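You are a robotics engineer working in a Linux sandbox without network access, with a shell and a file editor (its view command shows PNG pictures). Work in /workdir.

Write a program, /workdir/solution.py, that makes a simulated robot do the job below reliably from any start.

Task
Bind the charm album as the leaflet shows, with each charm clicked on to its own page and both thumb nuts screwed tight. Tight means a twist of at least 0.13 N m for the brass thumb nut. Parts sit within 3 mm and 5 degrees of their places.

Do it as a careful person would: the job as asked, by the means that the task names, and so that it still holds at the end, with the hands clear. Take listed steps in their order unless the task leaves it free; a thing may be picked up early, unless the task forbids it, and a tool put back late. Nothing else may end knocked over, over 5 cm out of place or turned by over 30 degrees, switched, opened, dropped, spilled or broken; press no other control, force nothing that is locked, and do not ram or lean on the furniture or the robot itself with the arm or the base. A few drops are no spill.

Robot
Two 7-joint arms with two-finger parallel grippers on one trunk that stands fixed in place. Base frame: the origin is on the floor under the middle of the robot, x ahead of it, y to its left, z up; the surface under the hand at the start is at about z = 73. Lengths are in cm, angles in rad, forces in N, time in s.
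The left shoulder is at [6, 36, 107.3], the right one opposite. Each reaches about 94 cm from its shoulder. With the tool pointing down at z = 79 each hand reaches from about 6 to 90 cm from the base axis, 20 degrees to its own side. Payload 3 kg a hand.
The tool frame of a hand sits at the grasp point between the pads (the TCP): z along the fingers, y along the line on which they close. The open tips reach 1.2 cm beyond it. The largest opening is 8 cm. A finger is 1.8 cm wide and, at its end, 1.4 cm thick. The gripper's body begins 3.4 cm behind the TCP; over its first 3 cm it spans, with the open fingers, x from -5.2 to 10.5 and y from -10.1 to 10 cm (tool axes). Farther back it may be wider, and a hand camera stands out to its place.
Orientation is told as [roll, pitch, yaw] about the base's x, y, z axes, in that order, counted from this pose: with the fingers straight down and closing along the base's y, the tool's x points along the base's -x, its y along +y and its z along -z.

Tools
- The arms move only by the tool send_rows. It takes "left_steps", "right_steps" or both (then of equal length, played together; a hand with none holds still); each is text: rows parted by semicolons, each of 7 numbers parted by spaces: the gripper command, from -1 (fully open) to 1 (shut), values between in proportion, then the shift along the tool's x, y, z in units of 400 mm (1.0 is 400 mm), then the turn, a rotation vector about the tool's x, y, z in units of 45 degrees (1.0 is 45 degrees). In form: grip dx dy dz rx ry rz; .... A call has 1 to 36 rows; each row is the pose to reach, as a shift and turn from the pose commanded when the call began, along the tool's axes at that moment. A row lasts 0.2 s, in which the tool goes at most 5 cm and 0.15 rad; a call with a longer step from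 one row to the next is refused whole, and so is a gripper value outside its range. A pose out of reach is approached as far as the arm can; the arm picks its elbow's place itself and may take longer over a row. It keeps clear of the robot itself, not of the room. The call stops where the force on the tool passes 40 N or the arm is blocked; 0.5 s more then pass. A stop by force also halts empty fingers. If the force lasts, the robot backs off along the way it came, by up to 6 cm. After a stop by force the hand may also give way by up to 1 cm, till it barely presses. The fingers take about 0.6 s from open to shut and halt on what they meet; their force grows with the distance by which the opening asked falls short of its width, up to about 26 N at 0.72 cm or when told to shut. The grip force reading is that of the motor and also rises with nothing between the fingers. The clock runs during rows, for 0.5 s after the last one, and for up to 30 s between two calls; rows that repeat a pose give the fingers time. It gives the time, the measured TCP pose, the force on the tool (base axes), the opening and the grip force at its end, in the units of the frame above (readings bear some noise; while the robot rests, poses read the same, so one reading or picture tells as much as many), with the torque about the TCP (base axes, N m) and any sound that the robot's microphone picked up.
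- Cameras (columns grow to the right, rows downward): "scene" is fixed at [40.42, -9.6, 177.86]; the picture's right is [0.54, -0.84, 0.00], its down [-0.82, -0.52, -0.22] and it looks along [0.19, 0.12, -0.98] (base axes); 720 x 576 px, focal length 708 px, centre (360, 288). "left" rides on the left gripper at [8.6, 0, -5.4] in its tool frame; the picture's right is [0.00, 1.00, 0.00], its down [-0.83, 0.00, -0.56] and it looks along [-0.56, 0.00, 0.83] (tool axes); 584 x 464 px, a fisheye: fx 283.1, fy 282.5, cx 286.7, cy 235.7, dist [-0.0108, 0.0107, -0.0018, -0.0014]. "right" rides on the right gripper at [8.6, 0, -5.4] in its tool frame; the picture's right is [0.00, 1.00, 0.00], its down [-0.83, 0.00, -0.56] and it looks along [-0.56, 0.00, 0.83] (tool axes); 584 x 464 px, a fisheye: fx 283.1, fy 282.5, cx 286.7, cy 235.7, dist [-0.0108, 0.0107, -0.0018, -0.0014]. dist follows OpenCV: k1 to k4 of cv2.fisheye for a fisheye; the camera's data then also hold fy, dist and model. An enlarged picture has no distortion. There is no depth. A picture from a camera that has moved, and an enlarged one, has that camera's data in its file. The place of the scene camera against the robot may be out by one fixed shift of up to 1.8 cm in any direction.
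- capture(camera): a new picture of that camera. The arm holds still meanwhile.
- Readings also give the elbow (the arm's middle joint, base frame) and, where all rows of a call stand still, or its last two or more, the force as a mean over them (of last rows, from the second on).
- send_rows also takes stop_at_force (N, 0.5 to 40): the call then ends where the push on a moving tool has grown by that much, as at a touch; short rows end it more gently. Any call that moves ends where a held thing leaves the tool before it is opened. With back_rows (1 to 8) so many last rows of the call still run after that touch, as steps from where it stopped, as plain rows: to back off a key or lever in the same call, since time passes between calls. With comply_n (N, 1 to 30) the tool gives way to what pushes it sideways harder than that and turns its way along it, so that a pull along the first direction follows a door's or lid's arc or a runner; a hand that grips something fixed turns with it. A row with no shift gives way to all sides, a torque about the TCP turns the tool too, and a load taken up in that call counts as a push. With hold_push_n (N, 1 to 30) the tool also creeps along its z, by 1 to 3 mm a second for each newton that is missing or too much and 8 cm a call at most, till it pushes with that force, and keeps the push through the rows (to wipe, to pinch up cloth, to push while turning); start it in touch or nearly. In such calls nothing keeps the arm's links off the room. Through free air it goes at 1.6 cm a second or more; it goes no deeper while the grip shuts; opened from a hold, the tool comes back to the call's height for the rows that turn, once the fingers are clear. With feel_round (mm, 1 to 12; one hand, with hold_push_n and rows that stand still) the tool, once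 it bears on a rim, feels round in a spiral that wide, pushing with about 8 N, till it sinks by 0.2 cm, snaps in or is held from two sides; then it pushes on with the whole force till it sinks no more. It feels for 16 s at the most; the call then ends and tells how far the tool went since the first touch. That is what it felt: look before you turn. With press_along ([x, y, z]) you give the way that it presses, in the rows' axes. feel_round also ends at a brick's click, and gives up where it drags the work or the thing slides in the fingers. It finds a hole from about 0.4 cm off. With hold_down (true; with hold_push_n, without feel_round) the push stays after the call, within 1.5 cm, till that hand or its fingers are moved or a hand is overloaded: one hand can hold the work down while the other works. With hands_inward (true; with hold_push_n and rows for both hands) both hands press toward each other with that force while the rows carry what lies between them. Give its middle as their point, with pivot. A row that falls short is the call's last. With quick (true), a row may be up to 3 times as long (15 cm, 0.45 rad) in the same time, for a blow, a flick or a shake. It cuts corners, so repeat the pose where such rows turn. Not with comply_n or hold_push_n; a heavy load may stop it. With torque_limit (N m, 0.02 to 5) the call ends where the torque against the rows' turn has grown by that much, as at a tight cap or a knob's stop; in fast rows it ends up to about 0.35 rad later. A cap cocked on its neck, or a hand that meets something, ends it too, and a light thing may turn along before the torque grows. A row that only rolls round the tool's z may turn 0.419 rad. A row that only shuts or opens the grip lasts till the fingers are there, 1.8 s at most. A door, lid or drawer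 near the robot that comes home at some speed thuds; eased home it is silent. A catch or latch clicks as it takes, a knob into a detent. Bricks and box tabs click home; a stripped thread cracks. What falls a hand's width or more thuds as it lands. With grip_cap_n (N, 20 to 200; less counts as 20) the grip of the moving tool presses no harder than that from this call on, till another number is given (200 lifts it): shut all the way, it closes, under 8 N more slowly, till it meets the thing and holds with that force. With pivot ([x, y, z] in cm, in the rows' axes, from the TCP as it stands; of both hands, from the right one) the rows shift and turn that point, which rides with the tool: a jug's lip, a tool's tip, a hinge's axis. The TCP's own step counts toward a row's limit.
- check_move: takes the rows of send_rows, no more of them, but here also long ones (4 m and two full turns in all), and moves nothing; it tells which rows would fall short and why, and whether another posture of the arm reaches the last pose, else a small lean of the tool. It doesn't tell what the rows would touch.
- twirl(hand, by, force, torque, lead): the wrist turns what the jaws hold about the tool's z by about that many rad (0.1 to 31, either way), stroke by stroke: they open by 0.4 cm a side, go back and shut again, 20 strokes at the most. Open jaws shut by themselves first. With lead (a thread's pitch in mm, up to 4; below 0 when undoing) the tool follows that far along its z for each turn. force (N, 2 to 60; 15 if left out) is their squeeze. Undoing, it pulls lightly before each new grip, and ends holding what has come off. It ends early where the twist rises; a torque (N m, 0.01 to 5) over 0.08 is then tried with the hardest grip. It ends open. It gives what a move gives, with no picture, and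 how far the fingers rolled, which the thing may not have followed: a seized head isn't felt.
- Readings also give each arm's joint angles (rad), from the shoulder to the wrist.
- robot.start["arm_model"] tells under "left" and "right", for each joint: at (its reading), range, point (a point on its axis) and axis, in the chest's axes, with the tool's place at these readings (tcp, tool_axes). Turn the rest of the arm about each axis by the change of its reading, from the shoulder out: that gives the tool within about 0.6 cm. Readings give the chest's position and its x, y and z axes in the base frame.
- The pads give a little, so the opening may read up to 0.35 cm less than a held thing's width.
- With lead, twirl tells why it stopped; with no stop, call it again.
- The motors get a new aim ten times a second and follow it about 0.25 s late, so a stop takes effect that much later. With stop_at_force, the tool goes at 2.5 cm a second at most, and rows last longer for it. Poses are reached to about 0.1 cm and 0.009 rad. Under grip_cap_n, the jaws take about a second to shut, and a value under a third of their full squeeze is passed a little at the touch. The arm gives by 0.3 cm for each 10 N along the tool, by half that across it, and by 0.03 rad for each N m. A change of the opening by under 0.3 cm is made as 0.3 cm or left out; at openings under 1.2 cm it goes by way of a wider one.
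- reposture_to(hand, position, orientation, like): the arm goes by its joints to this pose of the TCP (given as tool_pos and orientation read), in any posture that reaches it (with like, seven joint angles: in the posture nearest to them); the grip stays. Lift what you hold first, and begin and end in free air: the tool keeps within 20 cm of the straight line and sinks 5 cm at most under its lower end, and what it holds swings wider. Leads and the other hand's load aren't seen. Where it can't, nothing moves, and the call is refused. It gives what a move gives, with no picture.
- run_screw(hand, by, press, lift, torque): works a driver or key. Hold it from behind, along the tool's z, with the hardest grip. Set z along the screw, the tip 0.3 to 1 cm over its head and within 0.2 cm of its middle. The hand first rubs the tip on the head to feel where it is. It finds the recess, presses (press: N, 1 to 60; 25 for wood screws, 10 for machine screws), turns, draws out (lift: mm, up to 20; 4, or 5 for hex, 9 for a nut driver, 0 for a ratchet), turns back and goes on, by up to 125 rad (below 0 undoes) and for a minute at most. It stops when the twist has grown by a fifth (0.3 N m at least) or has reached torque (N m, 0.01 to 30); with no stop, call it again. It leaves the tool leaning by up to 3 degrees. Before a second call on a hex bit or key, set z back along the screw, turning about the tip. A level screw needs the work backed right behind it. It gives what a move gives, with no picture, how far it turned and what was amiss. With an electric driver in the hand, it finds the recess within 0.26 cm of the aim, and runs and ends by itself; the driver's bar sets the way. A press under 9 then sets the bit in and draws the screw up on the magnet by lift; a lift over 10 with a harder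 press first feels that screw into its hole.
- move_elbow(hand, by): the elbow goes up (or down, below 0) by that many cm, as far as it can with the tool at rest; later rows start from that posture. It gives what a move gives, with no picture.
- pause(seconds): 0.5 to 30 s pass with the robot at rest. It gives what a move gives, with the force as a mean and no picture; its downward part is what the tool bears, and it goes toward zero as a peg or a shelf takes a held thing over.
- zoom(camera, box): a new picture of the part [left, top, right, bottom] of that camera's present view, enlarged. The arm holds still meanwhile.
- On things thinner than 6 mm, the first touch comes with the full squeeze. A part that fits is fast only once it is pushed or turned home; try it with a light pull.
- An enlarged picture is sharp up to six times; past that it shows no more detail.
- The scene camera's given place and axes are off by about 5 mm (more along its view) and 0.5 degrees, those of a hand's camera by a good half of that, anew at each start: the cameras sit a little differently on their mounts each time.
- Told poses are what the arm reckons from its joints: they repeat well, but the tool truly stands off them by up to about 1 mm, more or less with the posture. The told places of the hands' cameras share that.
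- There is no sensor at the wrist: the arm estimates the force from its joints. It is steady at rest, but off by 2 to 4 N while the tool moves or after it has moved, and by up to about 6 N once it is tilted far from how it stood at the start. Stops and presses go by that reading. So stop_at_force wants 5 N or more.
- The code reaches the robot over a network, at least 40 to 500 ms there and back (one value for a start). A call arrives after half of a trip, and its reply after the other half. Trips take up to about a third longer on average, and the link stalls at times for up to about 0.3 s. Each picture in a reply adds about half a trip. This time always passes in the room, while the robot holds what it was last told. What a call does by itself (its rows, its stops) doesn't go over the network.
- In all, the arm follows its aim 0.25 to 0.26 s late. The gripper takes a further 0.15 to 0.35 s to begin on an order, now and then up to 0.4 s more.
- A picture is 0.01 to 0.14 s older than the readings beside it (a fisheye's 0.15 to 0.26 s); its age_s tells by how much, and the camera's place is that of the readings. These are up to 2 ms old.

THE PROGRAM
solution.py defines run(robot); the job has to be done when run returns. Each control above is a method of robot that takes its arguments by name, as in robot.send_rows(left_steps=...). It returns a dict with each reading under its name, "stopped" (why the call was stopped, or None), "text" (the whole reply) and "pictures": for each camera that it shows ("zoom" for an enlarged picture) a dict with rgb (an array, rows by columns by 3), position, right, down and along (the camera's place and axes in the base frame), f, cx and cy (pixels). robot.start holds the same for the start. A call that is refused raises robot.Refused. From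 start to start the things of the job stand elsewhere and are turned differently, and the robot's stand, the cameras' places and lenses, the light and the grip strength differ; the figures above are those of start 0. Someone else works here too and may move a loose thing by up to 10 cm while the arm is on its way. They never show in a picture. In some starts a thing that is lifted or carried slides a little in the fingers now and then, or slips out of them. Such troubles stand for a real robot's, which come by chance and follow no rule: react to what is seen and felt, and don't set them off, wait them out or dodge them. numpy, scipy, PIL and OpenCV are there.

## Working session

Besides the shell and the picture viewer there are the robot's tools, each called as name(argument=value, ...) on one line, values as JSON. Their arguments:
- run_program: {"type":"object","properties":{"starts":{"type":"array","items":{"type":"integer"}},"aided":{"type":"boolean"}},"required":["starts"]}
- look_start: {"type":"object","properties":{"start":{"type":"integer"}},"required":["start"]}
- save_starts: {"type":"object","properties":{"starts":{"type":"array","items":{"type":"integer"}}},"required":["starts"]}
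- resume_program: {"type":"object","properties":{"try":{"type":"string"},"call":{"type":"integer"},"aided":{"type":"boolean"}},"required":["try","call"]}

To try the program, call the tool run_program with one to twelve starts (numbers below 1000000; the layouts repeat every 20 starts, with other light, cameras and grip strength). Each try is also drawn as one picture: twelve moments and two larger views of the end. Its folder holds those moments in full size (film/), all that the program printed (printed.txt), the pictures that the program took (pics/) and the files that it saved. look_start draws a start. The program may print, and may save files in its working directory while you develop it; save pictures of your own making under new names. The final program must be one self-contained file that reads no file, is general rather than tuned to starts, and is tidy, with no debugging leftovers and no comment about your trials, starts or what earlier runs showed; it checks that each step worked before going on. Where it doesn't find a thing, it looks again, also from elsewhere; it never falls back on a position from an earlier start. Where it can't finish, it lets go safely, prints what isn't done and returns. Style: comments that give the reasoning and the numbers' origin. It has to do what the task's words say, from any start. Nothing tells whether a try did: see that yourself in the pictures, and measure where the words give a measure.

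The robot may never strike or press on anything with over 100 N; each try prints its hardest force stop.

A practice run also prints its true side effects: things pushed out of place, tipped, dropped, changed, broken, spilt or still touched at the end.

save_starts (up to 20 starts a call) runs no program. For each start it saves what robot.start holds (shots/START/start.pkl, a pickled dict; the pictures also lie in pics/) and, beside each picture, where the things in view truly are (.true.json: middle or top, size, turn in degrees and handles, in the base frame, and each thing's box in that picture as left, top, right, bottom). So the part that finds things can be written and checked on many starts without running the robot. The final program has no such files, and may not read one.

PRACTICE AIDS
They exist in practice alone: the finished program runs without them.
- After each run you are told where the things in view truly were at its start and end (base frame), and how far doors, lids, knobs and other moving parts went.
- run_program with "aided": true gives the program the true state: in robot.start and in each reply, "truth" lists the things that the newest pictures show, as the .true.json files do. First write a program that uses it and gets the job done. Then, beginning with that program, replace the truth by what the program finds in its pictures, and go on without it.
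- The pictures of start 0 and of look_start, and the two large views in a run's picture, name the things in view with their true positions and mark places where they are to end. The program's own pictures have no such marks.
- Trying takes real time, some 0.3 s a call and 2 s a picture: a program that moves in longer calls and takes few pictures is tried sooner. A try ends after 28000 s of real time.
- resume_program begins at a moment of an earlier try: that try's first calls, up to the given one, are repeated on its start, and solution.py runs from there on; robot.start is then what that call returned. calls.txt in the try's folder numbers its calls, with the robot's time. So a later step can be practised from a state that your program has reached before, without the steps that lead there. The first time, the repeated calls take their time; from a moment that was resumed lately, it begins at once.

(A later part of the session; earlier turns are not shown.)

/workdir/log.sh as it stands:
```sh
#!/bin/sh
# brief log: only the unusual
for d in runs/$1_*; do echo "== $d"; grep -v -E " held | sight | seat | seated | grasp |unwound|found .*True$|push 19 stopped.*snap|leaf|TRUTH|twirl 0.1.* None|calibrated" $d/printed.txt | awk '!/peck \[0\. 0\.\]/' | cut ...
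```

```bash
cd /workdir; ./log.sh 028; grep -h -E "push (19|27)" runs/02[5-8]_*/printed.txt | grep -v snap | cut -c1-120; grep -h -B8 "push 19.*\[\] " runs/028_start119/printed.txt | cut -c1-150 | head -40
```

```text
== runs/028_start114
  40      board [66.01 -7.93 74.71] -90.12 True
  40      found spine strip 1.14 [-40.8  -10.61   0.03] 21.72 0.93 False
  40      found spine strip 1.1 [ 13.39 -18.04  -0.4 ] 26.28 0.9 False
  40      found spine strip 1.06 [-40.67   6.02  -0.38] 24.3 0.91 False
  58 d001 inspected spine strip 1.0 0.95 25.64
  71 d002 inspected spine strip 0.96 0.86 24.16
  78 d003 inspected spine strip 0.95 0.75 19.61
  96      lay down thumb nut [-0.   -9.5  -0.05] 0.15
 125      rock 0.2 [ 0.01  0.02 -0.03] 5.18 None [ 0.7 -2.9  1.4]
 128      rocked 1.97
 189      push 19 stopped in row 9 ( [] [ 66.14 -10.45  77.01] [-0.4 -0.3  2.8]
 192      push 27 stopped in row 12  [] [ 66.33 -10.51  76.99] [-1.6  0.9  2.7]
 438      rock 0.2 [-0.06 -0.03 -0.02] 1.13 None [ 0.2 -0.3  1.1]
 439      rocked 0.43
 559      nut [-5.3 -2. ]
 591 d101 nut 0.82 [-0.01 -0.    0.52 -0.1  -0.08  1.14]
 591      nut [-5.3  2. ]
 623 d107 nut 0.79 [-0.05  0.02  0.49 -0.24  0.09 -0.14]
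The album is bound and both nuts are tight.
== runs/028_start116
  37      board [66.03 -7.93 74.73] -90.03 True
  37      found spine strip 1.13 [-18.11 -17.97  -0.48] 20.54 0.94 False
  57 d001 inspected spine strip 1.0 0.94 20.82
 129      short left [-0.31  0.24 -0.06 -0.36  0.03 -0.44] [ 0.37  1.04  0.04  1.23 -0.09  0.7   0.16] 66.5 [-17.12  50.9 ]
 177      rock 0.2 [-0.01 -0.    0.  ] 4.08 None [-0.6  1.  -0.1]
 180      rocked 0.82
Trying again: the yellow page is not in the left hand as it should be.
 202 d027 seek yellow page
 208 d028 inspected yellow page 0.5 0.93 7.4
 232 d030 inspected yellow page 1.0 0.93 0.25
Trying again: the white hexagon is not in the left hand as it should be.
 382 d057 seek white hexagon
 387 d058 inspected white hexagon 1.0 0.97 0.0
 438      rock 0.2 [ 0.04 -0.03  0.02] 1.93 None [-0.2 -0.8  1.1]
 440      rocked 0.07
 494      push 19 stopped in row 11  [] [ 66.23 -10.51  80.25] [-0.6 -0.5  4.8]
 496      push 27 stopped in row 12  [] [ 66.38 -10.58  80.23] [-0.5  0.6  5.8]
 515      short left [-0.25 -0.02 -0.32 -0.17  0.    0.  ] [-0.36  0.24 -0.08  2.19  0.03  0.71 -0.46] 46.93 [-0.   19.36]
 595      nut [-5.3 -2. ]
 626 d106 nut 0.79 [-0.03  0.02  0.55  0.07 -0.3   0.13]
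 626      nut [-5.3  2. ]
Trying again: the thumb nut is not in the left hand as it should be.
 650 d108 seek thumb nut
 655 d109 inspected thumb nut 0.84 0.96 0.0
 691 d115 nut 0.84 [-0.05  0.03  0.52  0.13 -0.07 -0.08]
The album is bound and both nuts are tight.
== runs/028_start117
  40      board [61.05 -7.98 74.74] -90.13 True
  40      found spine strip 1.13 [-29.77 -18.26  -0.36] 17.68 0.95 False
  61 d001 inspected spine strip 1.0 0.85 17.85
  79      lay down thumb nut [-0.   -9.5  -0.05] 0.4
 118      rock 0.2 [-0.   -0.01 -0.02] 5.2 None [-0.7  1.6  1. ]
 121      rocked 2.16
 189      push 19 stopped in row 11  [] [ 61.19 -10.53  77.03] [-0.2  0.6  3.3]
 192      push 27 stopped in row 10  [] [ 61.28 -10.58  77.01] [-0.2  0.9  3.9]
 258      rock 0.2 [-0.01 -0.02 -0.02] 3.29 None [0.4 2.4 1.1]
 261      rocked 0.71
 423      rock 0.2 [-0.03  0.05  0.04] 1.9 None [-1.2 -0.8 -0.1]
 425      rocked -0.01
 461      rock 0.2 [-0.02  0.01  0.01] 1.1 None [0.  0.1 0.6]
 462      rocked 0.58
 492      push 19 stopped in row 11  [] [ 61.14 -10.52  80.27] [-0.5  0.2  3.4]
 495      push 27 stopped in row 12  [] [ 61.29 -10.49  80.24] [-0.3  1.7  5.3]
 534      rock 0.2 [-0.01 -0.02 -0.04] 0.8 None [0.  1.8 1.3]
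 536      rocked 0.48
 596      push 19 stopped in row 9 ( [] [ 61.35 -10.48  81.54] [-0.5  0.6  3.5]
 599      push 27 stopped in row 11  [] [ 61.39 -10.44  81.49] [-1.2 -1.1  4.6]
 612      nut [-5.3 -2. ]
 644 d099 nut 0.85 [-0.05 -0.03  0.58 -0.05 -0.06  0.15]
 644      nut [-5.3  2. ]
 678 d105 nut 0.74 [-0.04 -0.01  0.5   0.07  0.05 -0.21]
The album is bound and both nuts are tight.
== runs/028_start119
  39      board [66.    2.08 74.7 ] -90.08 True
  39      found spine strip 1.04 [ -8.3  -18.62  -0.55] 16.43 0.96 False
  60 d001 inspected spine strip 1.0 0.94 17.84
  72      lay down thumb nut [ 0.   -9.5  -0.05] 0.74
  89      lay down thumb nut [  4.   -12.5   -0.05] 0.2
 245      rock 0.2 [-0.03 -0.06  0.01] 3.3 None [0.3 0.5 0.2]
 248      rocked 0.4
 345      rock 0.2 [-0.02  0.   -0.02] 2.11 None [0.2 0.2 0.1]
 347      rocked 0.56
 433      rock 0.2 [ 0.02  0.09 -0.03] 1.07 None [1.9 0.3 0. ]
 435      rocked 0.75
 551      push 19 stopped in row 10  [] [66.11 -0.25 81.41] [0.3 1.  3. ]
 554      push 27 stopped in row 12  [] [66.13 -0.25 81.4 ] [-0.3  1.1  4.8]
 567      nut [-5.3 -2. ]
 599 d101 nut 0.8 [-0.01 -0.01  0.54 -0.03  0.25 -0.15]
 599      nut [-5.3  2. ]
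 637 d107 nut 0.81 [ 0.06  0.02  0.51 -0.05  0.17 -0.98]
The album is bound and both nuts are tight.
 189      push 19 stopped in row 9 ( [] [ 66.14 -10.45  77.01] [-0.4 -0.3  2.8]
 192      push 27 stopped in row 12  [] [ 66.33 -10.51  76.99] [-1.6  0.9  2.7]
 494      push 19 stopped in row 11  [] [ 66.23 -10.51  80.25] [-0.6 -0.5  4.8]
 496      push 27 stopped in row 12  [] [ 66.38 -10.58  80.23] [-0.5  0.6  5.8]
 189      push 19 stopped in row 11  [] [ 61.19 -10.53  77.03] [-0.2  0.6  3.3]
 192      push 27 stopped in row 10  [] [ 61.28 -10.58  77.01] [-0.2  0.9  3.9]
 492      push 19 stopped in row 11  [] [ 61.14 -10.52  80.27] [-0.5  0.2  3.4]
 495      push 27 stopped in row 12  [] [ 61.29 -10.49  80.24] [-0.3  1.7  5.3]
 596      push 19 stopped in row 9 ( [] [ 61.35 -10.48  81.54] [-0.5  0.6  3.5]
 599      push 27 stopped in row 11  [] [ 61.39 -10.44  81.49] [-1.2 -1.1  4.6]
 551      push 19 stopped in row 10  [] [66.11 -0.25 81.41] [0.3 1.  3. ]
 554      push 27 stopped in row 12  [] [66.13 -0.25 81.4 ] [-0.3  1.1  4.8]
 527 d089 seated black page 0.9 [ 0.05 -0.06  0.02 -0.    0.22 -0.01]
 530 d090 sight red cog 0.87 [ 0.07 -0.06  0.01]
 530      grasp red cog right 2.41 2.78 0.7 [ 34.67 -34.28] 0.02 [0.   0.   0.95] [-0.35  0.2   0.  ]
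 536 d091 held red cog 0.84 [ 0.07 -0.    0.83] [-0.06 -0.04  0.12 -0.21  0.4  14.07] 2.52 26.8
 541 d092 seat 0.84 [-0.03 -0.03  0.05 -0.18  0.28 -0.04]
 544 d093 held red cog 0.86 [ 0.04 -0.    0.86] [ 0.04  0.01 -0.03  0.22 -0.14  0.17] 2.52 26.1
 548      peck [0. 0.] [0.07 0.08] 0.08 0.65 -0.4 [-0.1 -0.4  2.1]
 548 d094 held red cog 0.88 [ 0.04 -0.    0.86] [-0.    0.    0.01 -0.13  0.05 -0.55] 2.51 25.8
 551      push 19 stopped in row 10  [] [66.11 -0.25 81.41] [0.3 1.  3. ]
```

run_program(starts=[103,112,101,109,307,108])

```text
start 103: the program ran to its end; ended at 663 s after 370 calls; force stops 0; side effects: none; picture: runs/029_start103/film.png
truly, at the start (base frame, cm): spine strip middle [54.1, 36.9, 74.5], turned -142.0 degrees; blue tag page middle [79.0, -18.0, 75.5], turned -90.0 degrees; spine strip middle [81.2, 7.6, 74.5], turned -36.0 degrees; yellow tag page middle [69.5, 22.0, 75.5], turned -90.0 degrees; spine strip middle [52.5, 13.2, 74.1], turned 26.0 degrees; green tag page middle [60.0, -18.0, 75.5], turned -90.0 degrees; spine strip middle [62.6, 32.6, 74.5], turned -99.0 degrees; pink tag page middle [79.0, 22.0, 75.5], turned -90.0 degrees; spine strip middle [60.3, 10.8, 74.5], turned 95.0 degrees; black album cover middle [69.5, -18.0, 75.5], turned -90.0 degrees; gold ring charm middle [64.6, 37.2, 74.5], turned -34.0 degrees; purple flower charm middle [60.4, -30.9, 74.5], turned -44.0 degrees; white hexagon charm middle [81.7, 30.9, 74.5], turned 130.0 degrees; teal sun charm middle [79.1, 13.7, 74.5], turned -110.0 degrees; red cog charm middle [81.0, 1.1, 74.5], turned 80.0 degrees; brass thumb nut middle [58.2, 17.8, 74.6], turned -32.0 degrees
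truly, at the end (base frame, cm): spine strip middle [71.0, 7.3, 78.3], turned 91.0 degrees; blue tag page middle [71.1, 2.0, 75.9], turned -89.0 degrees; spine strip middle [71.0, 7.3, 75.1], turned -90.0 degrees; yellow tag page middle [71.0, 2.0, 77.0], turned -89.0 degrees; spine strip middle [71.0, 7.3, 79.4], turned 90.0 degrees; green tag page middle [71.0, 2.0, 78.1], turned -89.0 degrees; spine strip middle [71.0, 7.3, 77.2], turned -90.0 degrees; pink tag page middle [70.9, 2.0, 79.2], turned -90.0 degrees; spine strip middle [71.0, 7.3, 76.2], turned 91.0 degrees; black album cover middle [71.1, 2.0, 80.3], turned -89.0 degrees; gold ring charm middle [71.1, -0.4, 76.2], turned -35.0 degrees; purple flower charm middle [71.1, -0.4, 77.2], turned -30.0 degrees; white hexagon charm middle [71.0, -0.4, 78.3], turned 151.0 degrees; teal sun charm middle [70.9, -0.4, 79.4], turned -121.0 degrees; red cog charm middle [71.1, -0.4, 80.6], turned 90.0 degrees; brass thumb nut middle [73.0, 7.3, 81.3], turned -87.0 degrees
   0.98]
 550 d087 held black page 0.89 [ 5.24 -0.03 -0.25] [ 0.   -0.   -0.01  0.1   0.06 -0.01] 5.74 38.0
 553      peck [0. 0.] [0.04 0.02] 0.63 1.15 0.6 [ 0.6 -0.6  0.4]
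 553 d088 held black page 0.83 [ 5.24 -0.03 -0.26] [ 0.    0.    0.   -0.11 -0.02  0.  ] 5.74 37.9
 558 d089 seated black page 0.88 [-0.02  0.04 -0.02 -0.08  0.57  0.37]
 568 d090 sight red cog 0.84 [-0.02  0.07  0.  ]
 568      grasp red cog left 2.42 2.76 0.7 [-28.66  47.7 ] 0.02 [0.   0.   0.95] [0. 0. 0.]
 574 d091 held red cog 0.83 [0.01 0.   0.97] [-0.    0.01 -0.02 -0.49 -0.3   0.48] 2.48 38.3
 579 d092 seat 0.72 [ 0.01 -0.03 -0.08  0.37  0.14  0.19]
 582 d093 held red cog 0.78 [0.   0.   0.97] [ 0.   -0.01 -0.    0.11  0.    0.08] 2.48 38.3
 585      peck [0. 0.] [ 0.09 -0.03] 0.13 0.65 -0.4 [ 0.  -1.3  0.8]
 585 d094 held red cog 0.89 [-0.   -0.    0.98] [-0.   -0.01 -0.01 -0.14  0.09 -0.17] 2.48 38.6
 589      push 19 stopped in row 10  ['snap'] [71.32 -0.41 81.55] [ 1.6 -1.3  2.4]
 593 d095 seated red cog 0.98 [ 0.1   0.13  0.03  0.27 -0.13  0.1 ]
 593      nut [-5.3 -2. ]
 596 d096 sight thumb nut 0.93 [0.07 0.08 0.  ]
 596      grasp thumb nut left 2.2 1.76 0.7 [-104.99  -22.87] 0.0 [-0.  -0.   0.9] [0. 0. 0.]
 602 d097 held thumb nut 1.0 [ 0.02 -0.    0.86] [ 0.    0.02  0.04 -0.02  0.07  0.  ] 1.7 37.9
 607 d098 seat 0.83 [ 0.01  0.03 -0.08  0.02  0.   -0.01]
 610 d099 held thumb nut 0.95 [ 0.03 -0.    0.86] [ 0.    0.01  0.   -0.03 -0.18  0.01] 1.7 38.1
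 612      peck [0. 0.] [-0.02  0.05] 0.11 0.37 -0.4 [0.9 0.1 0.8]
 612 d100 held thumb nut 1.0 [ 0.05 -0.01  0.85] [ 0.    0.01  0.01 -0.37  0.17  0.01] 1.7 38.2
 619      twirl 0.15 None 0.99 1 [-0.04 -0.01  0.96] 2.81 ['snap']
 624 d101 nut 0.79 [-0.05 -0.06  0.59 -0.17  0.09  0.37]
 624      nut [-5.3  2. ]
 629 d102 sight thumb nut 0.92 [-0.18  0.05  0.  ]
 629      grasp thumb nut left 2.2 1.76 0.7 [-60.11   4.07] 0.0 [-0.   0.   0.9] [0. 0. 0.]
 634 d103 held thumb nut 0.89 [-0.01 -0.    0.85] [ 0.   -0.01  0.05 -0.32 -0.48  0.  ] 1.66 38.6
 640 d104 seat 0.99 [ 0.02 -0.04  0.01  0.   -0.01 -0.  ]
 642 d105 held thumb nut 0.95 [ 0.01 -0.01  0.84] [-0.01  0.01  0.01  0.04  0.2  -0.01] 1.66 37.4
 645      peck [0. 0.] [0.05 0.01] 0.06 0.37 -0.4 [-0.5  0.   0.8]
 645 d106 held thumb nut 0.93 [0.02 0.01 0.83] [ 0.01  0.01  0.01  0.16 -0.11 -0.  ] 1.66 37.9
 652      twirl 0.15 None 0.99 1 [0.09 0.02 0.89] 2.77 ['snap']
 657 d107 nut 0.76 [-0.01  0.01  0.43  0.07  0.04  0.96]
The album is bound and both nuts are tight.

start 112: the program ran to its end; ended at 587 s after 359 calls; force stops 0; side effects: none; picture: runs/029_start112/film.png
truly, at the start (base frame, cm): spine strip middle [41.3, -3.6, 74.5], turned 46.0 degrees; blue tag page middle [64.0, -33.0, 75.5], turned -90.0 degrees; spine strip middle [61.5, 24.8, 74.5], turned 16.0 degrees; yellow tag page middle [54.5, 7.0, 75.5], turned -90.0 degrees; spine strip middle [45.1, 28.1, 73.4], turned -91.0 degrees; green tag page middle [45.0, -33.0, 75.5], turned -90.0 degrees; spine strip middle [39.1, -19.6, 74.5], turned 126.0 degrees; pink tag page middle [64.0, 7.0, 75.5], turned -90.0 degrees; spine strip middle [47.6, -1.8, 74.5], turned 27.0 degrees; black album cover middle [54.5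, -33.0, 75.5], turned -90.0 degrees; gold ring charm middle [54.7, 25.1, 74.5], turned 61.0 degrees; purple flower charm middle [65.5, -46.2, 74.5], turned 16.0 degrees; white hexagon charm middle [67.1, -2.9, 74.5], turned -149.0 degrees; teal sun charm middle [47.9, 21.1, 74.5], turned -62.0 degrees; red cog charm middle [57.3, -21.9, 74.5], turned -5.0 degrees; brass thumb nut middle [38.7, 3.0, 74.6], turned -123.0 degrees
truly, at the end (base frame, cm): spine strip middle [56.1, -7.7, 76.2], turned 90.0 degrees; blue tag page middle [56.2, -13.0, 75.9], turned -89.0 degrees; spine strip middle [56.1, -7.7, 78.3], turned -91.0 degrees; yellow tag page middle [56.1, -13.0, 77.0], turned -90.0 degrees; spine strip middle [56.1, -7.7, 75.1], turned -90.0 degrees; green tag page middle [56.0, -13.0, 78.1], turned -90.0 degrees; spine strip middle [56.1, -7.7, 77.2], turned 90.0 degrees; pink tag page middle [56.0, -13.0, 79.2], turned -90.0 degrees; spine strip middle [56.0, -7.7, 79.4], turned 90.0 degrees; black album cover middle [56.0, -13.0, 80.3], turned -90.0 degrees; gold ring charm middle [56.2, -15.4, 76.2], turned 75.0 degrees; purple flower charm middle [56.1, -15.4, 77.2], turned 28.0 degrees; white hexagon charm middle [56.0, -15.4, 78.3], turned -151.0 degrees; teal sun charm middle [56.0, -15.4, 79.4], turned -61.0 degrees; red cog charm middle [56.0, -15.4, 80.6], turned 51.0 degrees; brass thumb nut middle [58.0, -7.7, 81.3], turned 178.0 degrees
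 0.96 [ 5.34 -0.02  0.57] [-0.   -0.   -0.   -0.    0.01  0.  ] 5.75 30.0
 478      peck [0. 0.] [-0.1  -0.01] 0.57 1.15 0.54 [0.7 1.2 1.5]
 478 d084 held black page 0.91 [ 5.34 -0.02  0.57] [ 0.01  0.   -0.   -0.04  0.05  0.01] 5.75 30.1
 482 d085 seated black page 0.9 [ 0.04 -0.06  0.02  0.22  0.15 -0.08]
 489 d086 sight red cog 0.0 [0. 0. 0.]
 495 d087 inspected red cog 0.83 0.98 0.0
 499      grasp red cog right 4.73 2.79 0.7 [ -83.08 -143.17] 10.0 [-0.  -0.   1.1] [0. 0. 0.]
 504 d088 held red cog 0.33 [0.01 0.01 1.06] [ 0.01  0.    0.04 -0.06 -0.3   0.34] 2.47 29.9
 509 d089 seat 0.99 [-0.09 -0.04  0.11 -0.5   0.38  0.03]
 512 d090 held red cog 0.87 [0.03 0.   1.06] [ 0.    0.03  0.05 -0.52 -0.26  0.08] 2.47 30.5
 515      peck [0. 0.] [ 0.11 -0.03] 0.07 0.65 -0.4 [ 0.1 -0.2  3.4]
 515 d091 held red cog 0.86 [ 0.05 -0.    1.04] [-0.01  0.02  0.01 -0.06  0.31 -0.4 ] 2.47 30.3
 518      push 19 stopped in row 9 ( ['snap'] [ 56.49 -15.59  81.63] [-0.2 -1.2  5.2]
 521 d092 seated red cog 0.98 [-0.    0.03  0.03 -0.    0.09 -3.18]
 521      nut [-5.3 -2. ]
 525 d093 sight thumb nut 0.89 [ 0.13 -0.01  0.  ]
 525      grasp thumb nut right 2.21 1.76 0.7 [ 18.96 -41.39] 0.0 [ 0.  -0.   0.9] [0. 0. 0.]
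 530 d094 held thumb nut 0.95 [ 0.02 -0.01  0.84] [-0.02 -0.01  0.06 -0.4  -0.18  0.  ] 1.69 30.2
 534 d095 seat 0.98 [-0.03 -0.06  0.1  -0.01  0.01  0.04]
 537 d096 held thumb nut 0.98 [ 0.04 -0.01  0.83] [-0.02 -0.    0.01 -0.09  0.19  0.  ] 1.69 29.9
 539      peck [0. 0.] [-0.  0.] 0.05 0.37 -0.4 [-0.9  0.8  3.2]
 539 d097 held thumb nut 1.0 [ 0.05 -0.01  0.82] [-0.01 -0.    0.01 -0.09  0.21  0.  ] 1.69 29.8
 546      twirl 0.15 None 0.99 1 [0.05 0.01 0.9 ] 2.81 ['snap']
 551 d098 nut 0.84 [-0.05 -0.    0.59 -0.11  0.01 -0.  ]
 551      nut [-5.3  2. ]
 556 d099 sight thumb nut 0.9 [ 0.06 -0.04  0.  ]
 556      grasp thumb nut right 2.2 1.76 0.7 [89.96 -4.98] 0.0 [0.  0.  0.9] [0. 0. 0.]
 561 d100 held thumb nut 0.93 [ 0.08 -0.    0.93] [ 0.   -0.08 -0.03 -0.3  -0.   -0.  ] 1.66 29.5
 566 d101 seat 0.88 [ 0.05  0.06  0.07  0.01  0.01 -0.  ]
 568 d102 held thumb nut 1.0 [ 0.08 -0.    0.93] [ 0.   -0.   -0.   -0.28  0.01 -0.  ] 1.66 30.2
 571      peck [0. 0.] [0.08 0.06] 0.09 0.37 -0.4 [0.3 1.2 0.9]
 571 d103 held thumb nut 0.91 [ 0.09 -0.    0.92] [ 0.   -0.02  0.01 -0.55 -0.17  0.  ] 1.66 29.8
 577      twirl 0.15 None 0.99 1 [0.09 0.08 1.03] 2.78 ['snap']
 582 d104 nut 0.83 [-0.04 -0.04  0.56 -0.06 -0.26  0.8 ]
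The album is bound and both nuts are tight.

start 101: the program ran to its end; ended at 634 s after 367 calls; force stops 0; side effects: none; picture: runs/029_start101/film.png
truly, at the start (base frame, cm): spine strip middle [59.5, 26.7, 74.5], turned 145.0 degrees; blue tag page middle [64.0, -28.0, 75.5], turned -90.0 degrees; spine strip middle [39.5, 18.1, 74.5], turned -89.0 degrees; yellow tag page middle [54.5, 12.0, 75.5], turned -90.0 degrees; spine strip middle [45.2, 32.8, 74.3], turned 143.0 degrees; green tag page middle [45.0, -28.0, 75.5], turned -90.0 degrees; spine strip middle [66.1, -9.5, 74.5], turned -137.0 degrees; pink tag page middle [64.0, 12.0, 75.5], turned -90.0 degrees; spine strip middle [39.4, -12.6, 74.5], turned -121.0 degrees; black album cover middle [54.5, -28.0, 75.5], turned -90.0 degrees; gold ring charm middle [68.4, 18.8, 74.5], turned -118.0 degrees; purple flower charm middle [59.0, -19.9, 74.5], turned 169.0 degrees; white hexagon charm middle [63.1, 2.3, 74.5], turned -73.0 degrees; teal sun charm middle [39.0, 9.8, 74.5], turned -89.0 degrees; red cog charm middle [64.7, -41.3, 74.5], turned -129.0 degrees; brass thumb nut middle [52.0, -44.2, 74.6], turned 168.0 degrees
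truly, at the end (base frame, cm): spine strip middle [56.1, -2.7, 76.2], turned 90.0 degrees; blue tag page middle [56.2, -8.0, 75.9], turned -89.0 degrees; spine strip middle [56.1, -2.6, 75.1], turned -90.0 degrees; yellow tag page middle [56.1, -8.0, 77.0], turned -89.0 degrees; spine strip middle [56.1, -2.7, 79.4], turned 90.0 degrees; green tag page middle [56.0, -7.9, 78.1], turned -90.0 degrees; spine strip middle [56.1, -2.7, 78.3], turned -90.0 degrees; pink tag page middle [56.0, -8.0, 79.2], turned -90.0 degrees; spine strip middle [56.1, -2.7, 77.2], turned -89.0 degrees; black album cover middle [56.0, -8.0, 80.3], turned -91.0 degrees; gold ring charm middle [56.2, -10.4, 76.2], turned -135.0 degrees; purple flower charm middle [56.2, -10.4, 77.2], turned 149.0 degrees; white hexagon charm middle [56.0, -10.3, 78.3], turned -91.0 degrees; teal sun charm middle [56.0, -10.4, 79.4], turned -90.0 degrees; red cog charm middle [56.0, -10.4, 80.6], turned -127.0 degrees; brass thumb nut middle [58.0, -2.7, 81.3], turned 115.0 degrees
.] [-0.01 -0.01] 1.16 1.15 0.59 [ 0.4  0.7 -2. ]
 527      peck [0.15 0.  ] [-0.04 -0.04] 1.27 1.15 0.59 [ 0.5  0.9 -2.1]
 529      peck [-0.15  0.  ] [ 0.03 -0.02] 0.61 1.15 0.59 [1.7 0.8 0.2]
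 529 d088 held black page 0.91 [5.16 0.04 1.58] [-0.03 -0.02 -0.56  0.36  0.43 -0.19] 5.69 25.3
 533 d089 seated black page 0.92 [-0.01 -0.12  0.08 -0.04  0.47 -0.15]
 537 d090 sight red cog 0.94 [-0. -0.  0.]
 537      grasp red cog right 2.4 2.8 0.7 [41.69  1.86] 0.01 [-0.   -0.    0.95] [0. 0. 0.]
 543 d091 held red cog 0.81 [-0.    0.    0.98] [ 0.    0.   -0.03 -0.11 -0.14 -0.93] 2.5 26.4
 549 d092 seat 0.72 [-0.02  0.03 -0.01 -0.69  0.32 -0.08]
 552 d093 held red cog 0.81 [-0.02  0.01  0.99] [ 0.02  0.01 -0.01  0.08 -0.16 -0.05] 2.5 25.9
 555      peck [0. 0.] [0.06 0.01] 0.09 0.65 -0.4 [ 1.2 -0.1  0.8]
 555 d094 held red cog 0.87 [-0.02  0.01  0.99] [ 0.   -0.    0.    0.04 -0.37 -0.17] 2.49 25.7
 558      push 19 stopped in row 9 ( ['snap'] [ 55.99 -10.47  81.5 ] [ 1.4 -0.9  2.2]
 562 d095 seated red cog 0.95 [ 0.03  0.09  0.02  0.03  0.29 -0.68]
 562      nut [-5.3 -2. ]
 566 d096 sight thumb nut 0.9 [-0.02 -0.1   0.  ]
 566      grasp thumb nut right 2.2 1.76 0.7 [90.01  0.9 ] 0.0 [-0.   0.   0.9] [0. 0. 0.]
 571 d097 held thumb nut 0.88 [-0.02  0.    0.87] [-0.    0.02  0.03  0.15 -0.18 -0.02] 1.66 25.3
 576 d098 seat 0.92 [-0.03 -0.07 -0.02  0.02 -0.    0.11]
 579 d099 held thumb nut 0.91 [-0.02 -0.    0.87] [ 0.01 -0.   -0.   -0.05 -0.33 -0.01] 1.66 25.9
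 582      peck [0. 0.] [0.03 0.  ] 0.05 0.37 -0.4 [0.5 0.6 0. ]
 582 d100 held thumb nut 0.96 [-0.02 -0.    0.87] [-0.   -0.    0.   -0.6   0.06 -0.01] 1.66 26.5
 588      twirl 0.15 None 0.99 1 [0.01 0.02 0.94] 2.66 ['snap']
 594 d101 nut 0.71 [-0.08 -0.    0.52 -0.23 -0.11  0.32]
 594      nut [-5.3  2. ]
 598 d102 sight thumb nut 0.92 [ 0.06 -0.    0.  ]
 598      grasp thumb nut right 2.2 1.76 0.7 [30.02 -4.87] 0.0 [0.  0.  0.9] [0. 0. 0.]
 604 d103 held thumb nut 1.0 [0.01 0.   0.83] [-0.01 -0.    0.07 -0.08  0.12  0.  ] 1.66 25.9
 610 d104 seat 0.98 [-0.08 -0.02 -0.03  0.   -0.01  0.  ]
 613 d105 held thumb nut 1.0 [0.03 0.   0.81] [-0.02 -0.01  0.02 -0.07  0.07 -0.  ] 1.66 25.8
 616      peck [0. 0.] [0.   0.01] 0.09 0.37 -0.4 [0.4 0.5 0.3]
 616 d106 held thumb nut 0.96 [0.04 0.   0.81] [-0.01 -0.    0.   -0.53  0.47  0.  ] 1.66 25.8
 623      twirl 0.15 None 0.99 1 [0.04 0.   0.89] 2.77 ['snap']
 628 d107 nut 0.82 [-0.04  0.02  0.56  0.06  0.02 -0.72]
The album is bound and both nuts are tight.

start 109: the program ran to its end; ended at 853 s after 417 calls; force stops 0; side effects: none; picture: runs/029_start109/film.png
truly, at the start (base frame, cm): spine strip middle [47.6, 15.6, 73.9], turned -2.0 degrees; blue tag page middle [74.0, -23.0, 75.5], turned -90.0 degrees; spine strip middle [61.4, 28.5, 74.5], turned -84.0 degrees; yellow tag page middle [64.5, 17.0, 75.5], turned -90.0 degrees; spine strip middle [54.2, 33.6, 74.5], turned 74.0 degrees; green tag page middle [55.0, -23.0, 75.5], turned -90.0 degrees; spine strip middle [74.9, 30.9, 74.5], turned 169.0 degrees; pink tag page middle [74.0, 17.0, 75.5], turned -90.0 degrees; spine strip middle [58.1, 0.7, 74.5], turned -110.0 degrees; black album cover middle [64.5, -23.0, 75.5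], turned -90.0 degrees; gold ring charm middle [77.8, 6.6, 74.5], turned -62.0 degrees; purple flower charm middle [69.7, -32.1, 74.5], turned -133.0 degrees; white hexagon charm middle [78.4, 24.2, 74.5], turned -113.0 degrees; teal sun charm middle [69.8, 33.5, 74.5], turned 125.0 degrees; red cog charm middle [48.6, -35.1, 74.5], turned -127.0 degrees; brass thumb nut middle [54.1, -13.0, 74.6], turned -168.0 degrees
truly, at the end (base frame, cm): spine strip middle [66.0, 2.3, 79.4], turned -89.0 degrees; blue tag page middle [66.2, -3.0, 75.9], turned -89.0 degrees; spine strip middle [66.0, 2.3, 76.2], turned -89.0 degrees; yellow tag page middle [66.2, -3.0, 77.0], turned -89.0 degrees; spine strip middle [66.0, 2.3, 78.3], turned 90.0 degrees; green tag page middle [66.0, -3.0, 78.1], turned -90.0 degrees; spine strip middle [66.0, 2.3, 77.2], turned 90.0 degrees; pink tag page middle [66.1, -3.0, 79.2], turned -90.0 degrees; spine strip middle [66.0, 2.3, 75.1], turned -89.0 degrees; black album cover middle [66.1, -3.0, 80.3], turned -89.0 degrees; gold ring charm middle [66.2, -5.4, 76.2], turned -79.0 degrees; purple flower charm middle [66.2, -5.4, 77.2], turned -90.0 degrees; white hexagon charm middle [66.0, -5.4, 78.3], turned -150.0 degrees; teal sun charm middle [66.1, -5.4, 79.4], turned 149.0 degrees; red cog charm middle [66.2, -5.4, 80.6], turned -97.0 degrees; brass thumb nut middle [64.0, 2.3, 81.3], turned 139.0 degrees
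eft 2.2 1.76 0.7 [-90.     0.53] 0.0 [-0.   0.   0.9] [0. 0. 0.]
 690 d100 held thumb nut 0.89 [0.03 0.   0.95] [ 0.    0.03 -0.05 -0.78 -0.02 -0.01] 1.65 39.8
 696 d101 seat 0.98 [-0.11  0.05 -0.    0.01 -0.01 -0.1 ]
 699 d102 held thumb nut 0.95 [0.02 0.   0.96] [-0.   -0.01 -0.01  0.23  0.06  0.01] 1.65 39.5
 703      peck [0. 0.] [-0.   -0.01] 0.08 0.37 -0.4 [-0.2 -1.7 -0.1]
 703 d103 held thumb nut 0.95 [0.02 0.   0.97] [ 0.   -0.   -0.01 -0.39  0.04 -0.01] 1.65 39.7
 710      twirl 0.15 None 0.99 1 [ 0.03 -0.06  1.05] 2.77 ['snap']
 716 d104 nut 0.79 [ 0.07 -0.04  0.5   0.04 -0.07  0.04]
 716      nut [-5.3  2. ]
 727 d105 sight thumb nut 0.63 [ 0.   -0.   -0.01]
 727      grasp thumb nut right 13.97 1.76 0.7 [ -1.83 -52.08] 19.83 [ 0.  -0.   0.8] [0. 0. 0.]
 733 d106 held thumb nut 0.84 [ 0.01 -0.    0.77] [-0.02 -0.   -0.02 -0.22  0.16 -0.01] 1.68 39.8
 733      lay down thumb nut [  2.   -14.    -0.05] 29.97
Trying again: the thumb nut has to be taken anew to go on the album.
 753 d107 inspected thumb nut 0.84 0.92 0.0
 757 d108 sight thumb nut 0.96 [-0.01 -0.03  0.  ]
 757      grasp thumb nut right 2.2 1.76 0.7 [ 60.74 -18.34] 0.0 [-0.  -0.   0.9] [0. 0. 0.]
 764 d109 held thumb nut 1.0 [ 0.04 -0.01  0.84] [-0.01 -0.03  0.06 -0.2   0.09  0.  ] 1.69 40.1
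 771 d110 seat 0.97 [ 0.09 -0.01  0.05  0.    0.02  0.  ]
 774 d111 held thumb nut 1.0 [ 0.05 -0.01  0.84] [-0.01 -0.01  0.01 -0.11  0.11  0.01] 1.69 39.9
 778      peck [0. 0.] [ 0.04 -0.03] -0.43 0.37 -0.4 [1.2 0.  0.4]
 778 d112 held thumb nut 1.0 [ 0.06 -0.01  0.83] [-0.01 -0.01  0.01 -0.06  0.02  0.02] 1.69 39.5
 789 d113 held thumb nut 0.9 [ 0.06 -0.    1.32] [ 0.05  0.03  0.   -0.23  0.1   0.  ] 1.67 39.5
 798 d114 meet [-0.    0.01 -0.06  0.33 -0.2  -0.32] 1.77
 801      met 1.62 [ 1.4 -0.2  0.9] True
 804 d115 held thumb nut 0.96 [ 0.04 -0.    1.17] [-0.04 -0.02 -0.1  -0.23 -0.02  0.  ] 1.62 40.0
Trying again: the thumb nut had to be turned over.
 816      unwound right [-0.42  0.24 -0.03  2.2   0.02  0.71 -0.46]
 823 d116 seat 0.93 [-0.02 -0.04 -0.02  0.   -0.    0.  ]
 827 d117 held thumb nut 1.0 [0.08 0.   1.14] [-0.02 -0.03 -0.02  0.29 -0.    0.  ] 1.62 39.6
 830      peck [0. 0.] [-0.02 -0.  ] 0.07 0.37 -0.4 [-0.1 -0.7  0.9]
 830 d118 held thumb nut 1.0 [0.11 0.   1.12] [-0.01 -0.02 -0.02  0.03  0.04  0.  ] 1.62 40.2
 840      twirl 0.15 None 0.99 1 [-0.03 -0.02  0.94] 2.79 ['snap']
 846 d119 nut 0.81 [-0.01 -0.03  0.5   0.16 -0.19 -0.79]
The album is bound and both nuts are tight.

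start 307: the program ran to its end; ended at 282 s after 147 calls; force stops 0; side effects: none; picture: runs/029_start307/film.png
truly, at the start (base frame, cm): spine strip middle [42.4, 21.5, 73.9], turned 3.0 degrees; blue tag page middle [69.0, -23.0, 75.5], turned -90.0 degrees; spine strip middle [46.7, -1.0, 74.5], turned 81.0 degrees; yellow tag page middle [59.5, 17.0, 75.5], turned -90.0 degrees; spine strip middle [64.8, 28.9, 74.5], turned -47.0 degrees; green tag page middle [50.0, -23.0, 75.5], turned -90.0 degrees; spine strip middle [70.9, 6.8, 74.5], turned -70.0 degrees; pink tag page middle [69.0, 17.0, 75.5], turned -90.0 degrees; spine strip middle [57.9, 6.0, 74.5], turned 90.0 degrees; black album cover middle [59.5, -23.0, 75.5], turned -90.0 degrees; gold ring charm middle [64.3, 9.3, 74.5], turned 65.0 degrees; purple flower charm middle [73.2, -30.9, 74.5], turned 80.0 degrees; white hexagon charm middle [45.7, 14.7, 74.5], turned 173.0 degrees; teal sun charm middle [70.9, 31.1, 74.5], turned -123.0 degrees; red cog charm middle [44.0, -34.5, 74.5], turned 83.0 degrees; brass thumb nut middle [53.2, -3.3, 74.6], turned 110.0 degrees
truly, at the end (base frame, cm): spine strip middle [42.4, 21.5, 73.9], turned 3.0 degrees; blue tag page middle [65.7, -17.9, 75.2], turned -87.0 degrees; spine strip middle [46.7, -1.0, 74.5], turned 81.0 degrees; yellow tag page middle [59.5, 17.0, 75.5], turned -90.0 degrees; spine strip middle [64.8, 28.9, 74.5], turned -47.0 degrees; green tag page middle [50.0, -23.0, 75.5], turned -90.0 degrees; spine strip middle [70.9, 6.8, 74.5], turned -70.0 degrees; pink tag page middle [69.0, 17.0, 75.5], turned -90.0 degrees; spine strip middle [61.0, 2.4, 75.1], turned 90.0 degrees; black album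 cover middle [59.5, -23.0, 75.5], turned -90.0 degrees; gold ring charm middle [64.3, 9.3, 74.5], turned 65.0 degrees; purple flower charm middle [73.2, -30.9, 74.5], turned 80.0 degrees; white hexagon charm middle [45.7, 14.7, 74.5], turned 173.0 degrees; teal sun charm middle [70.9, 31.1, 74.5], turned -123.0 degrees; red cog charm middle [44.0, -34.5, 74.5], turned 83.0 degrees; brass thumb nut middle [51.5, -6.9, 74.6], turned 114.0 degrees
] 38.58 0.78 False
  57 d001 inspected spine strip 0.94 0.85 38.43
  69 d002 sight thumb nut 0.88 [ 0.1  -0.01  0.  ]
  69      grasp thumb nut right 2.2 1.76 0.7 [86.87  7.11] 0.0 [0.  0.  0.9] [0. 0. 0.]
  74 d003 held thumb nut 0.91 [ 0.08 -0.01  0.89] [ 0.01 -0.08  0.01 -0.13  0.03  0.  ] 1.7 26.1
  74      lay down thumb nut [ 4.   -9.5  -0.05] 0.13
  80      leaf 0
  84 d004 sight spine strip 0.85 [ 0.08 -0.06  0.07]
  84      grasp spine strip right 5.34 5.8 0.7 [90.2   6.19] 0.04 [0.  0.  0.9] [0.4 0.  0. ]
  89 d005 held spine strip 0.9 [-0.   -0.01  0.89] [ 0.   -0.01  0.01 -0.26 -0.11 -0.6 ] 5.75 26.5
  94 d006 seat 0.87 [ 0.02  0.06  0.06 -0.01 -0.03  0.12]
  96 d007 held spine strip 1.0 [-0.   -0.01  0.9 ] [ 0.    0.   -0.    0.11  0.06  0.14] 5.75 25.6
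 102      peck [0. 0.] [-0.    0.08] 2.11 6.35 2.01 [ 0.5 -1.7  2.3]
 102 d008 held spine strip 0.87 [-0.01 -0.01  0.9 ] [ 0.01  0.   -0.    0.07 -0.03  0.1 ] 5.75 25.4
 106 d009 seated spine strip 0.82 [-0.06 -0.01  0.08 -0.02  0.18 -0.04]
 110 d010 sight blue page 0.9 [ 0.07 -0.05  0.06]
 110      grasp blue page right 3.68 5.8 0.7 [90.13 28.93] 0.0 [ 5.3  -0.    0.55] [0. 0. 0.]
 115 d011 held blue page 0.87 [5.26 0.02 0.51] [-0.04 -0.02  0.04  0.64  0.05 -0.27] 5.7 25.9
Trying again: the blue page is not in the right hand as it should be.
 128 d012 seek blue page
 128      found blue page 0.95 [15.    4.88 -0.17] 4.32 1.0 False
 135 d013 inspected blue page 0.9 0.72 13.71
Trying again: no hand can get at the blue page.
 161 d014 seek blue page
 161      found blue page 0.55 [14.9   4.73  0.14] 6.23 0.99 False
 169 d015 inspected blue page 0.93 0.72 13.63
Trying again: no hand can get at the blue page.
 196 d016 seek blue page
 196      found blue page 0.57 [14.88  4.76  0.05] 6.02 0.99 False
 203 d017 inspected blue page 0.9 0.72 13.69
Trying again: no hand can get at the blue page.
 230 d018 seek blue page
 230      found blue page 0.56 [14.91  4.74  0.15] 6.01 0.99 False
 238 d019 inspected blue page 0.92 0.7 13.64
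Trying again: no hand can get at the blue page.
 264 d020 seek blue page
 264      found blue page 0.56 [14.88  4.78  0.05] 6.34 0.99 False
 272 d021 inspected blue page 0.53 0.69 24.82
Trying again: no hand can get at the blue page.
Giving up: no hand can get at the blue page.
Not done: blue page, yellow page, green page, pink page, black page, thumb nut, thumb nut, gold ring, purple flower, white hexagon, teal sun, red cog, spine strip, spine strip, spine strip, spine strip.

start 108: the program ran to its end; ended at 585 s after 349 calls; force stops 0; side effects: none; picture: runs/029_start108/film.png
truly, at the start (base frame, cm): spine strip middle [46.7, 2.6, 74.5], turned 96.0 degrees; blue tag page middle [69.0, -28.0, 75.5], turned -90.0 degrees; spine strip middle [60.1, 30.5, 74.5], turned 64.0 degrees; yellow tag page middle [59.5, 12.0, 75.5], turned -90.0 degrees; spine strip middle [66.2, 23.2, 74.5], turned 122.0 degrees; green tag page middle [50.0, -28.0, 75.5], turned -90.0 degrees; spine strip middle [46.7, 31.2, 74.5], turned -112.0 degrees; pink tag page middle [69.0, 12.0, 75.5], turned -90.0 degrees; spine strip middle [52.6, -16.7, 74.5], turned 172.0 degrees; black album cover middle [59.5, -28.0, 75.5], turned -90.0 degrees; gold ring charm middle [52.3, 31.1, 74.5], turned 170.0 degrees; purple flower charm middle [71.2, -11.7, 74.5], turned 68.0 degrees; white hexagon charm middle [47.0, 23.2, 74.5], turned 127.0 degrees; teal sun charm middle [49.3, 17.1, 74.5], turned 162.0 degrees; red cog charm middle [71.1, -7.4, 74.5], turned 92.0 degrees; brass thumb nut middle [45.2, 13.8, 74.6], turned 133.0 degrees
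truly, at the end (base frame, cm): spine strip middle [61.1, -2.6, 75.1], turned 91.0 degrees; blue tag page middle [61.2, -7.9, 75.9], turned -89.0 degrees; spine strip middle [61.1, -2.6, 78.3], turned 90.0 degrees; yellow tag page middle [61.1, -8.0, 77.0], turned -90.0 degrees; spine strip middle [61.1, -2.6, 76.2], turned 91.0 degrees; green tag page middle [61.1, -7.9, 78.1], turned -90.0 degrees; spine strip middle [61.1, -2.6, 77.2], turned -90.0 degrees; pink tag page middle [61.1, -8.0, 79.2], turned -90.0 degrees; spine strip middle [61.1, -2.6, 79.4], turned -90.0 degrees; black album cover middle [61.0, -7.9, 80.3], turned -91.0 degrees; gold ring charm middle [61.2, -10.3, 76.2], turned 171.0 degrees; purple flower charm middle [61.1, -10.4, 77.2], turned 90.0 degrees; white hexagon charm middle [61.1, -10.3, 78.3], turned 150.0 degrees; teal sun charm middle [61.1, -10.4, 79.4], turned 150.0 degrees; red cog charm middle [61.0, -10.3, 80.6], turned 89.0 degrees; brass thumb nut middle [63.1, -2.7, 81.3], turned 78.0 degrees
 held black page 0.95 [ 5.35 -0.02  0.5 ] [-0.   -0.   -0.01  0.02 -0.02  0.  ] 5.72 39.8
 477      peck [0. 0.] [-0.05  0.01] 0.64 1.15 0.6 [-0.3 -0.2 -0.1]
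 477 d085 held black page 0.9 [ 5.35 -0.02  0.5 ] [ 0.    0.    0.   -0.02  0.03 -0.  ] 5.72 39.8
 481 d086 seated black page 0.94 [-0.01 -0.02  0.04  0.11  0.48 -0.12]
 486 d087 sight red cog 0.89 [-0.   -0.07  0.01]
 486      grasp red cog right 3.46 2.8 0.7 [-18.46 -87.11] 9.98 [0.  0.  1.1] [0. 0. 0.]
 492 d088 held red cog 0.91 [-0.06 -0.    1.06] [ 0.06 -0.02  0.03  0.26 -0.39  0.11] 2.43 40.5
 496 d089 seat 0.93 [ 0.01 -0.03  0.08 -0.1   0.59 -0.03]
 499 d090 held red cog 0.9 [-0.05 -0.    1.06] [-0.01  0.    0.01  0.05 -0.05 -0.01] 2.43 40.0
 503      peck [0. 0.] [0.02 0.01] 0.08 0.65 -0.4 [-0.5 -1.4  1.8]
 503 d091 held red cog 0.9 [-0.05 -0.    1.06] [-0.   -0.    0.   -0.09  0.02 -0.06] 2.43 40.0
 506      push 19 stopped in row 9 ( ['snap'] [ 61.21 -10.36  81.64] [-0.9 -1.4  2.8]
 510 d092 seated red cog 0.98 [-0.06 -0.01  0.01  0.12  0.04 -1.16]
 510      nut [-5.3 -2. ]
 513 d093 sight thumb nut 0.92 [ 0.   -0.05  0.01]
 513      grasp thumb nut right 2.22 1.76 0.7 [ 30.01 -46.6 ] 0.0 [ 0.  -0.   0.9] [0. 0. 0.]
 519 d094 held thumb nut 0.98 [ 0.05 -0.01  0.85] [-0.04 -0.02  0.05 -0.03  0.09  0.01] 1.67 40.1
 523 d095 seat 0.92 [-0.04  0.03  0.03  0.02 -0.   -0.36]
 526 d096 held thumb nut 0.98 [ 0.08 -0.01  0.83] [-0.03 -0.01  0.02 -0.08  0.17  0.01] 1.67 39.6
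 529      peck [0. 0.] [-0.01  0.01] 0.07 0.37 -0.4 [-1.5 -0.6  1.4]
 529 d097 held thumb nut 0.98 [ 0.09 -0.01  0.82] [-0.01 -0.    0.01  0.06  0.18  0.  ] 1.67 40.4
 536      twirl 0.15 None 0.99 1 [0.06 0.04 0.91] 2.81 ['snap']
 541 d098 nut 0.83 [-0.03  0.01  0.56 -0.08 -0.16 -1.  ]
 541      nut [-5.3  2. ]
 551 d099 sight thumb nut 0.93 [ 0.03 -0.02  0.  ]
 551      grasp thumb nut left 2.2 1.76 0.7 [-75.01  -0.52] 0.0 [ 0.  -0.   0.9] [0. 0. 0.]
 556 d100 held thumb nut 0.95 [ 0.05 -0.    0.88] [-0.01  0.05  0.02 -0.09  0.27  0.01] 1.65 39.7
 561 d101 seat 0.92 [-0.03  0.    0.08 -0.01 -0.02  1.5 ]
 564 d102 held thumb nut 0.95 [ 0.07 -0.    0.87] [-0.01  0.02  0.01  0.33  0.04 -0.  ] 1.65 40.0
 567      peck [0. 0.] [-0.02 -0.  ] 0.06 0.37 -0.4 [ 0.8 -1.2  1.5]
 567 d103 held thumb nut 0.93 [ 0.07 -0.    0.86] [-0.    0.01  0.   -0.03  0.13  0.  ] 1.65 40.2
 573      twirl 0.15 None 0.99 1 [-0.01 -0.06  0.93] 2.78 ['snap']
 579 d104 nut 0.8 [ 0.02  0.    0.52 -0.2   0.04  0.14]
The album is bound and both nuts are tight.
```

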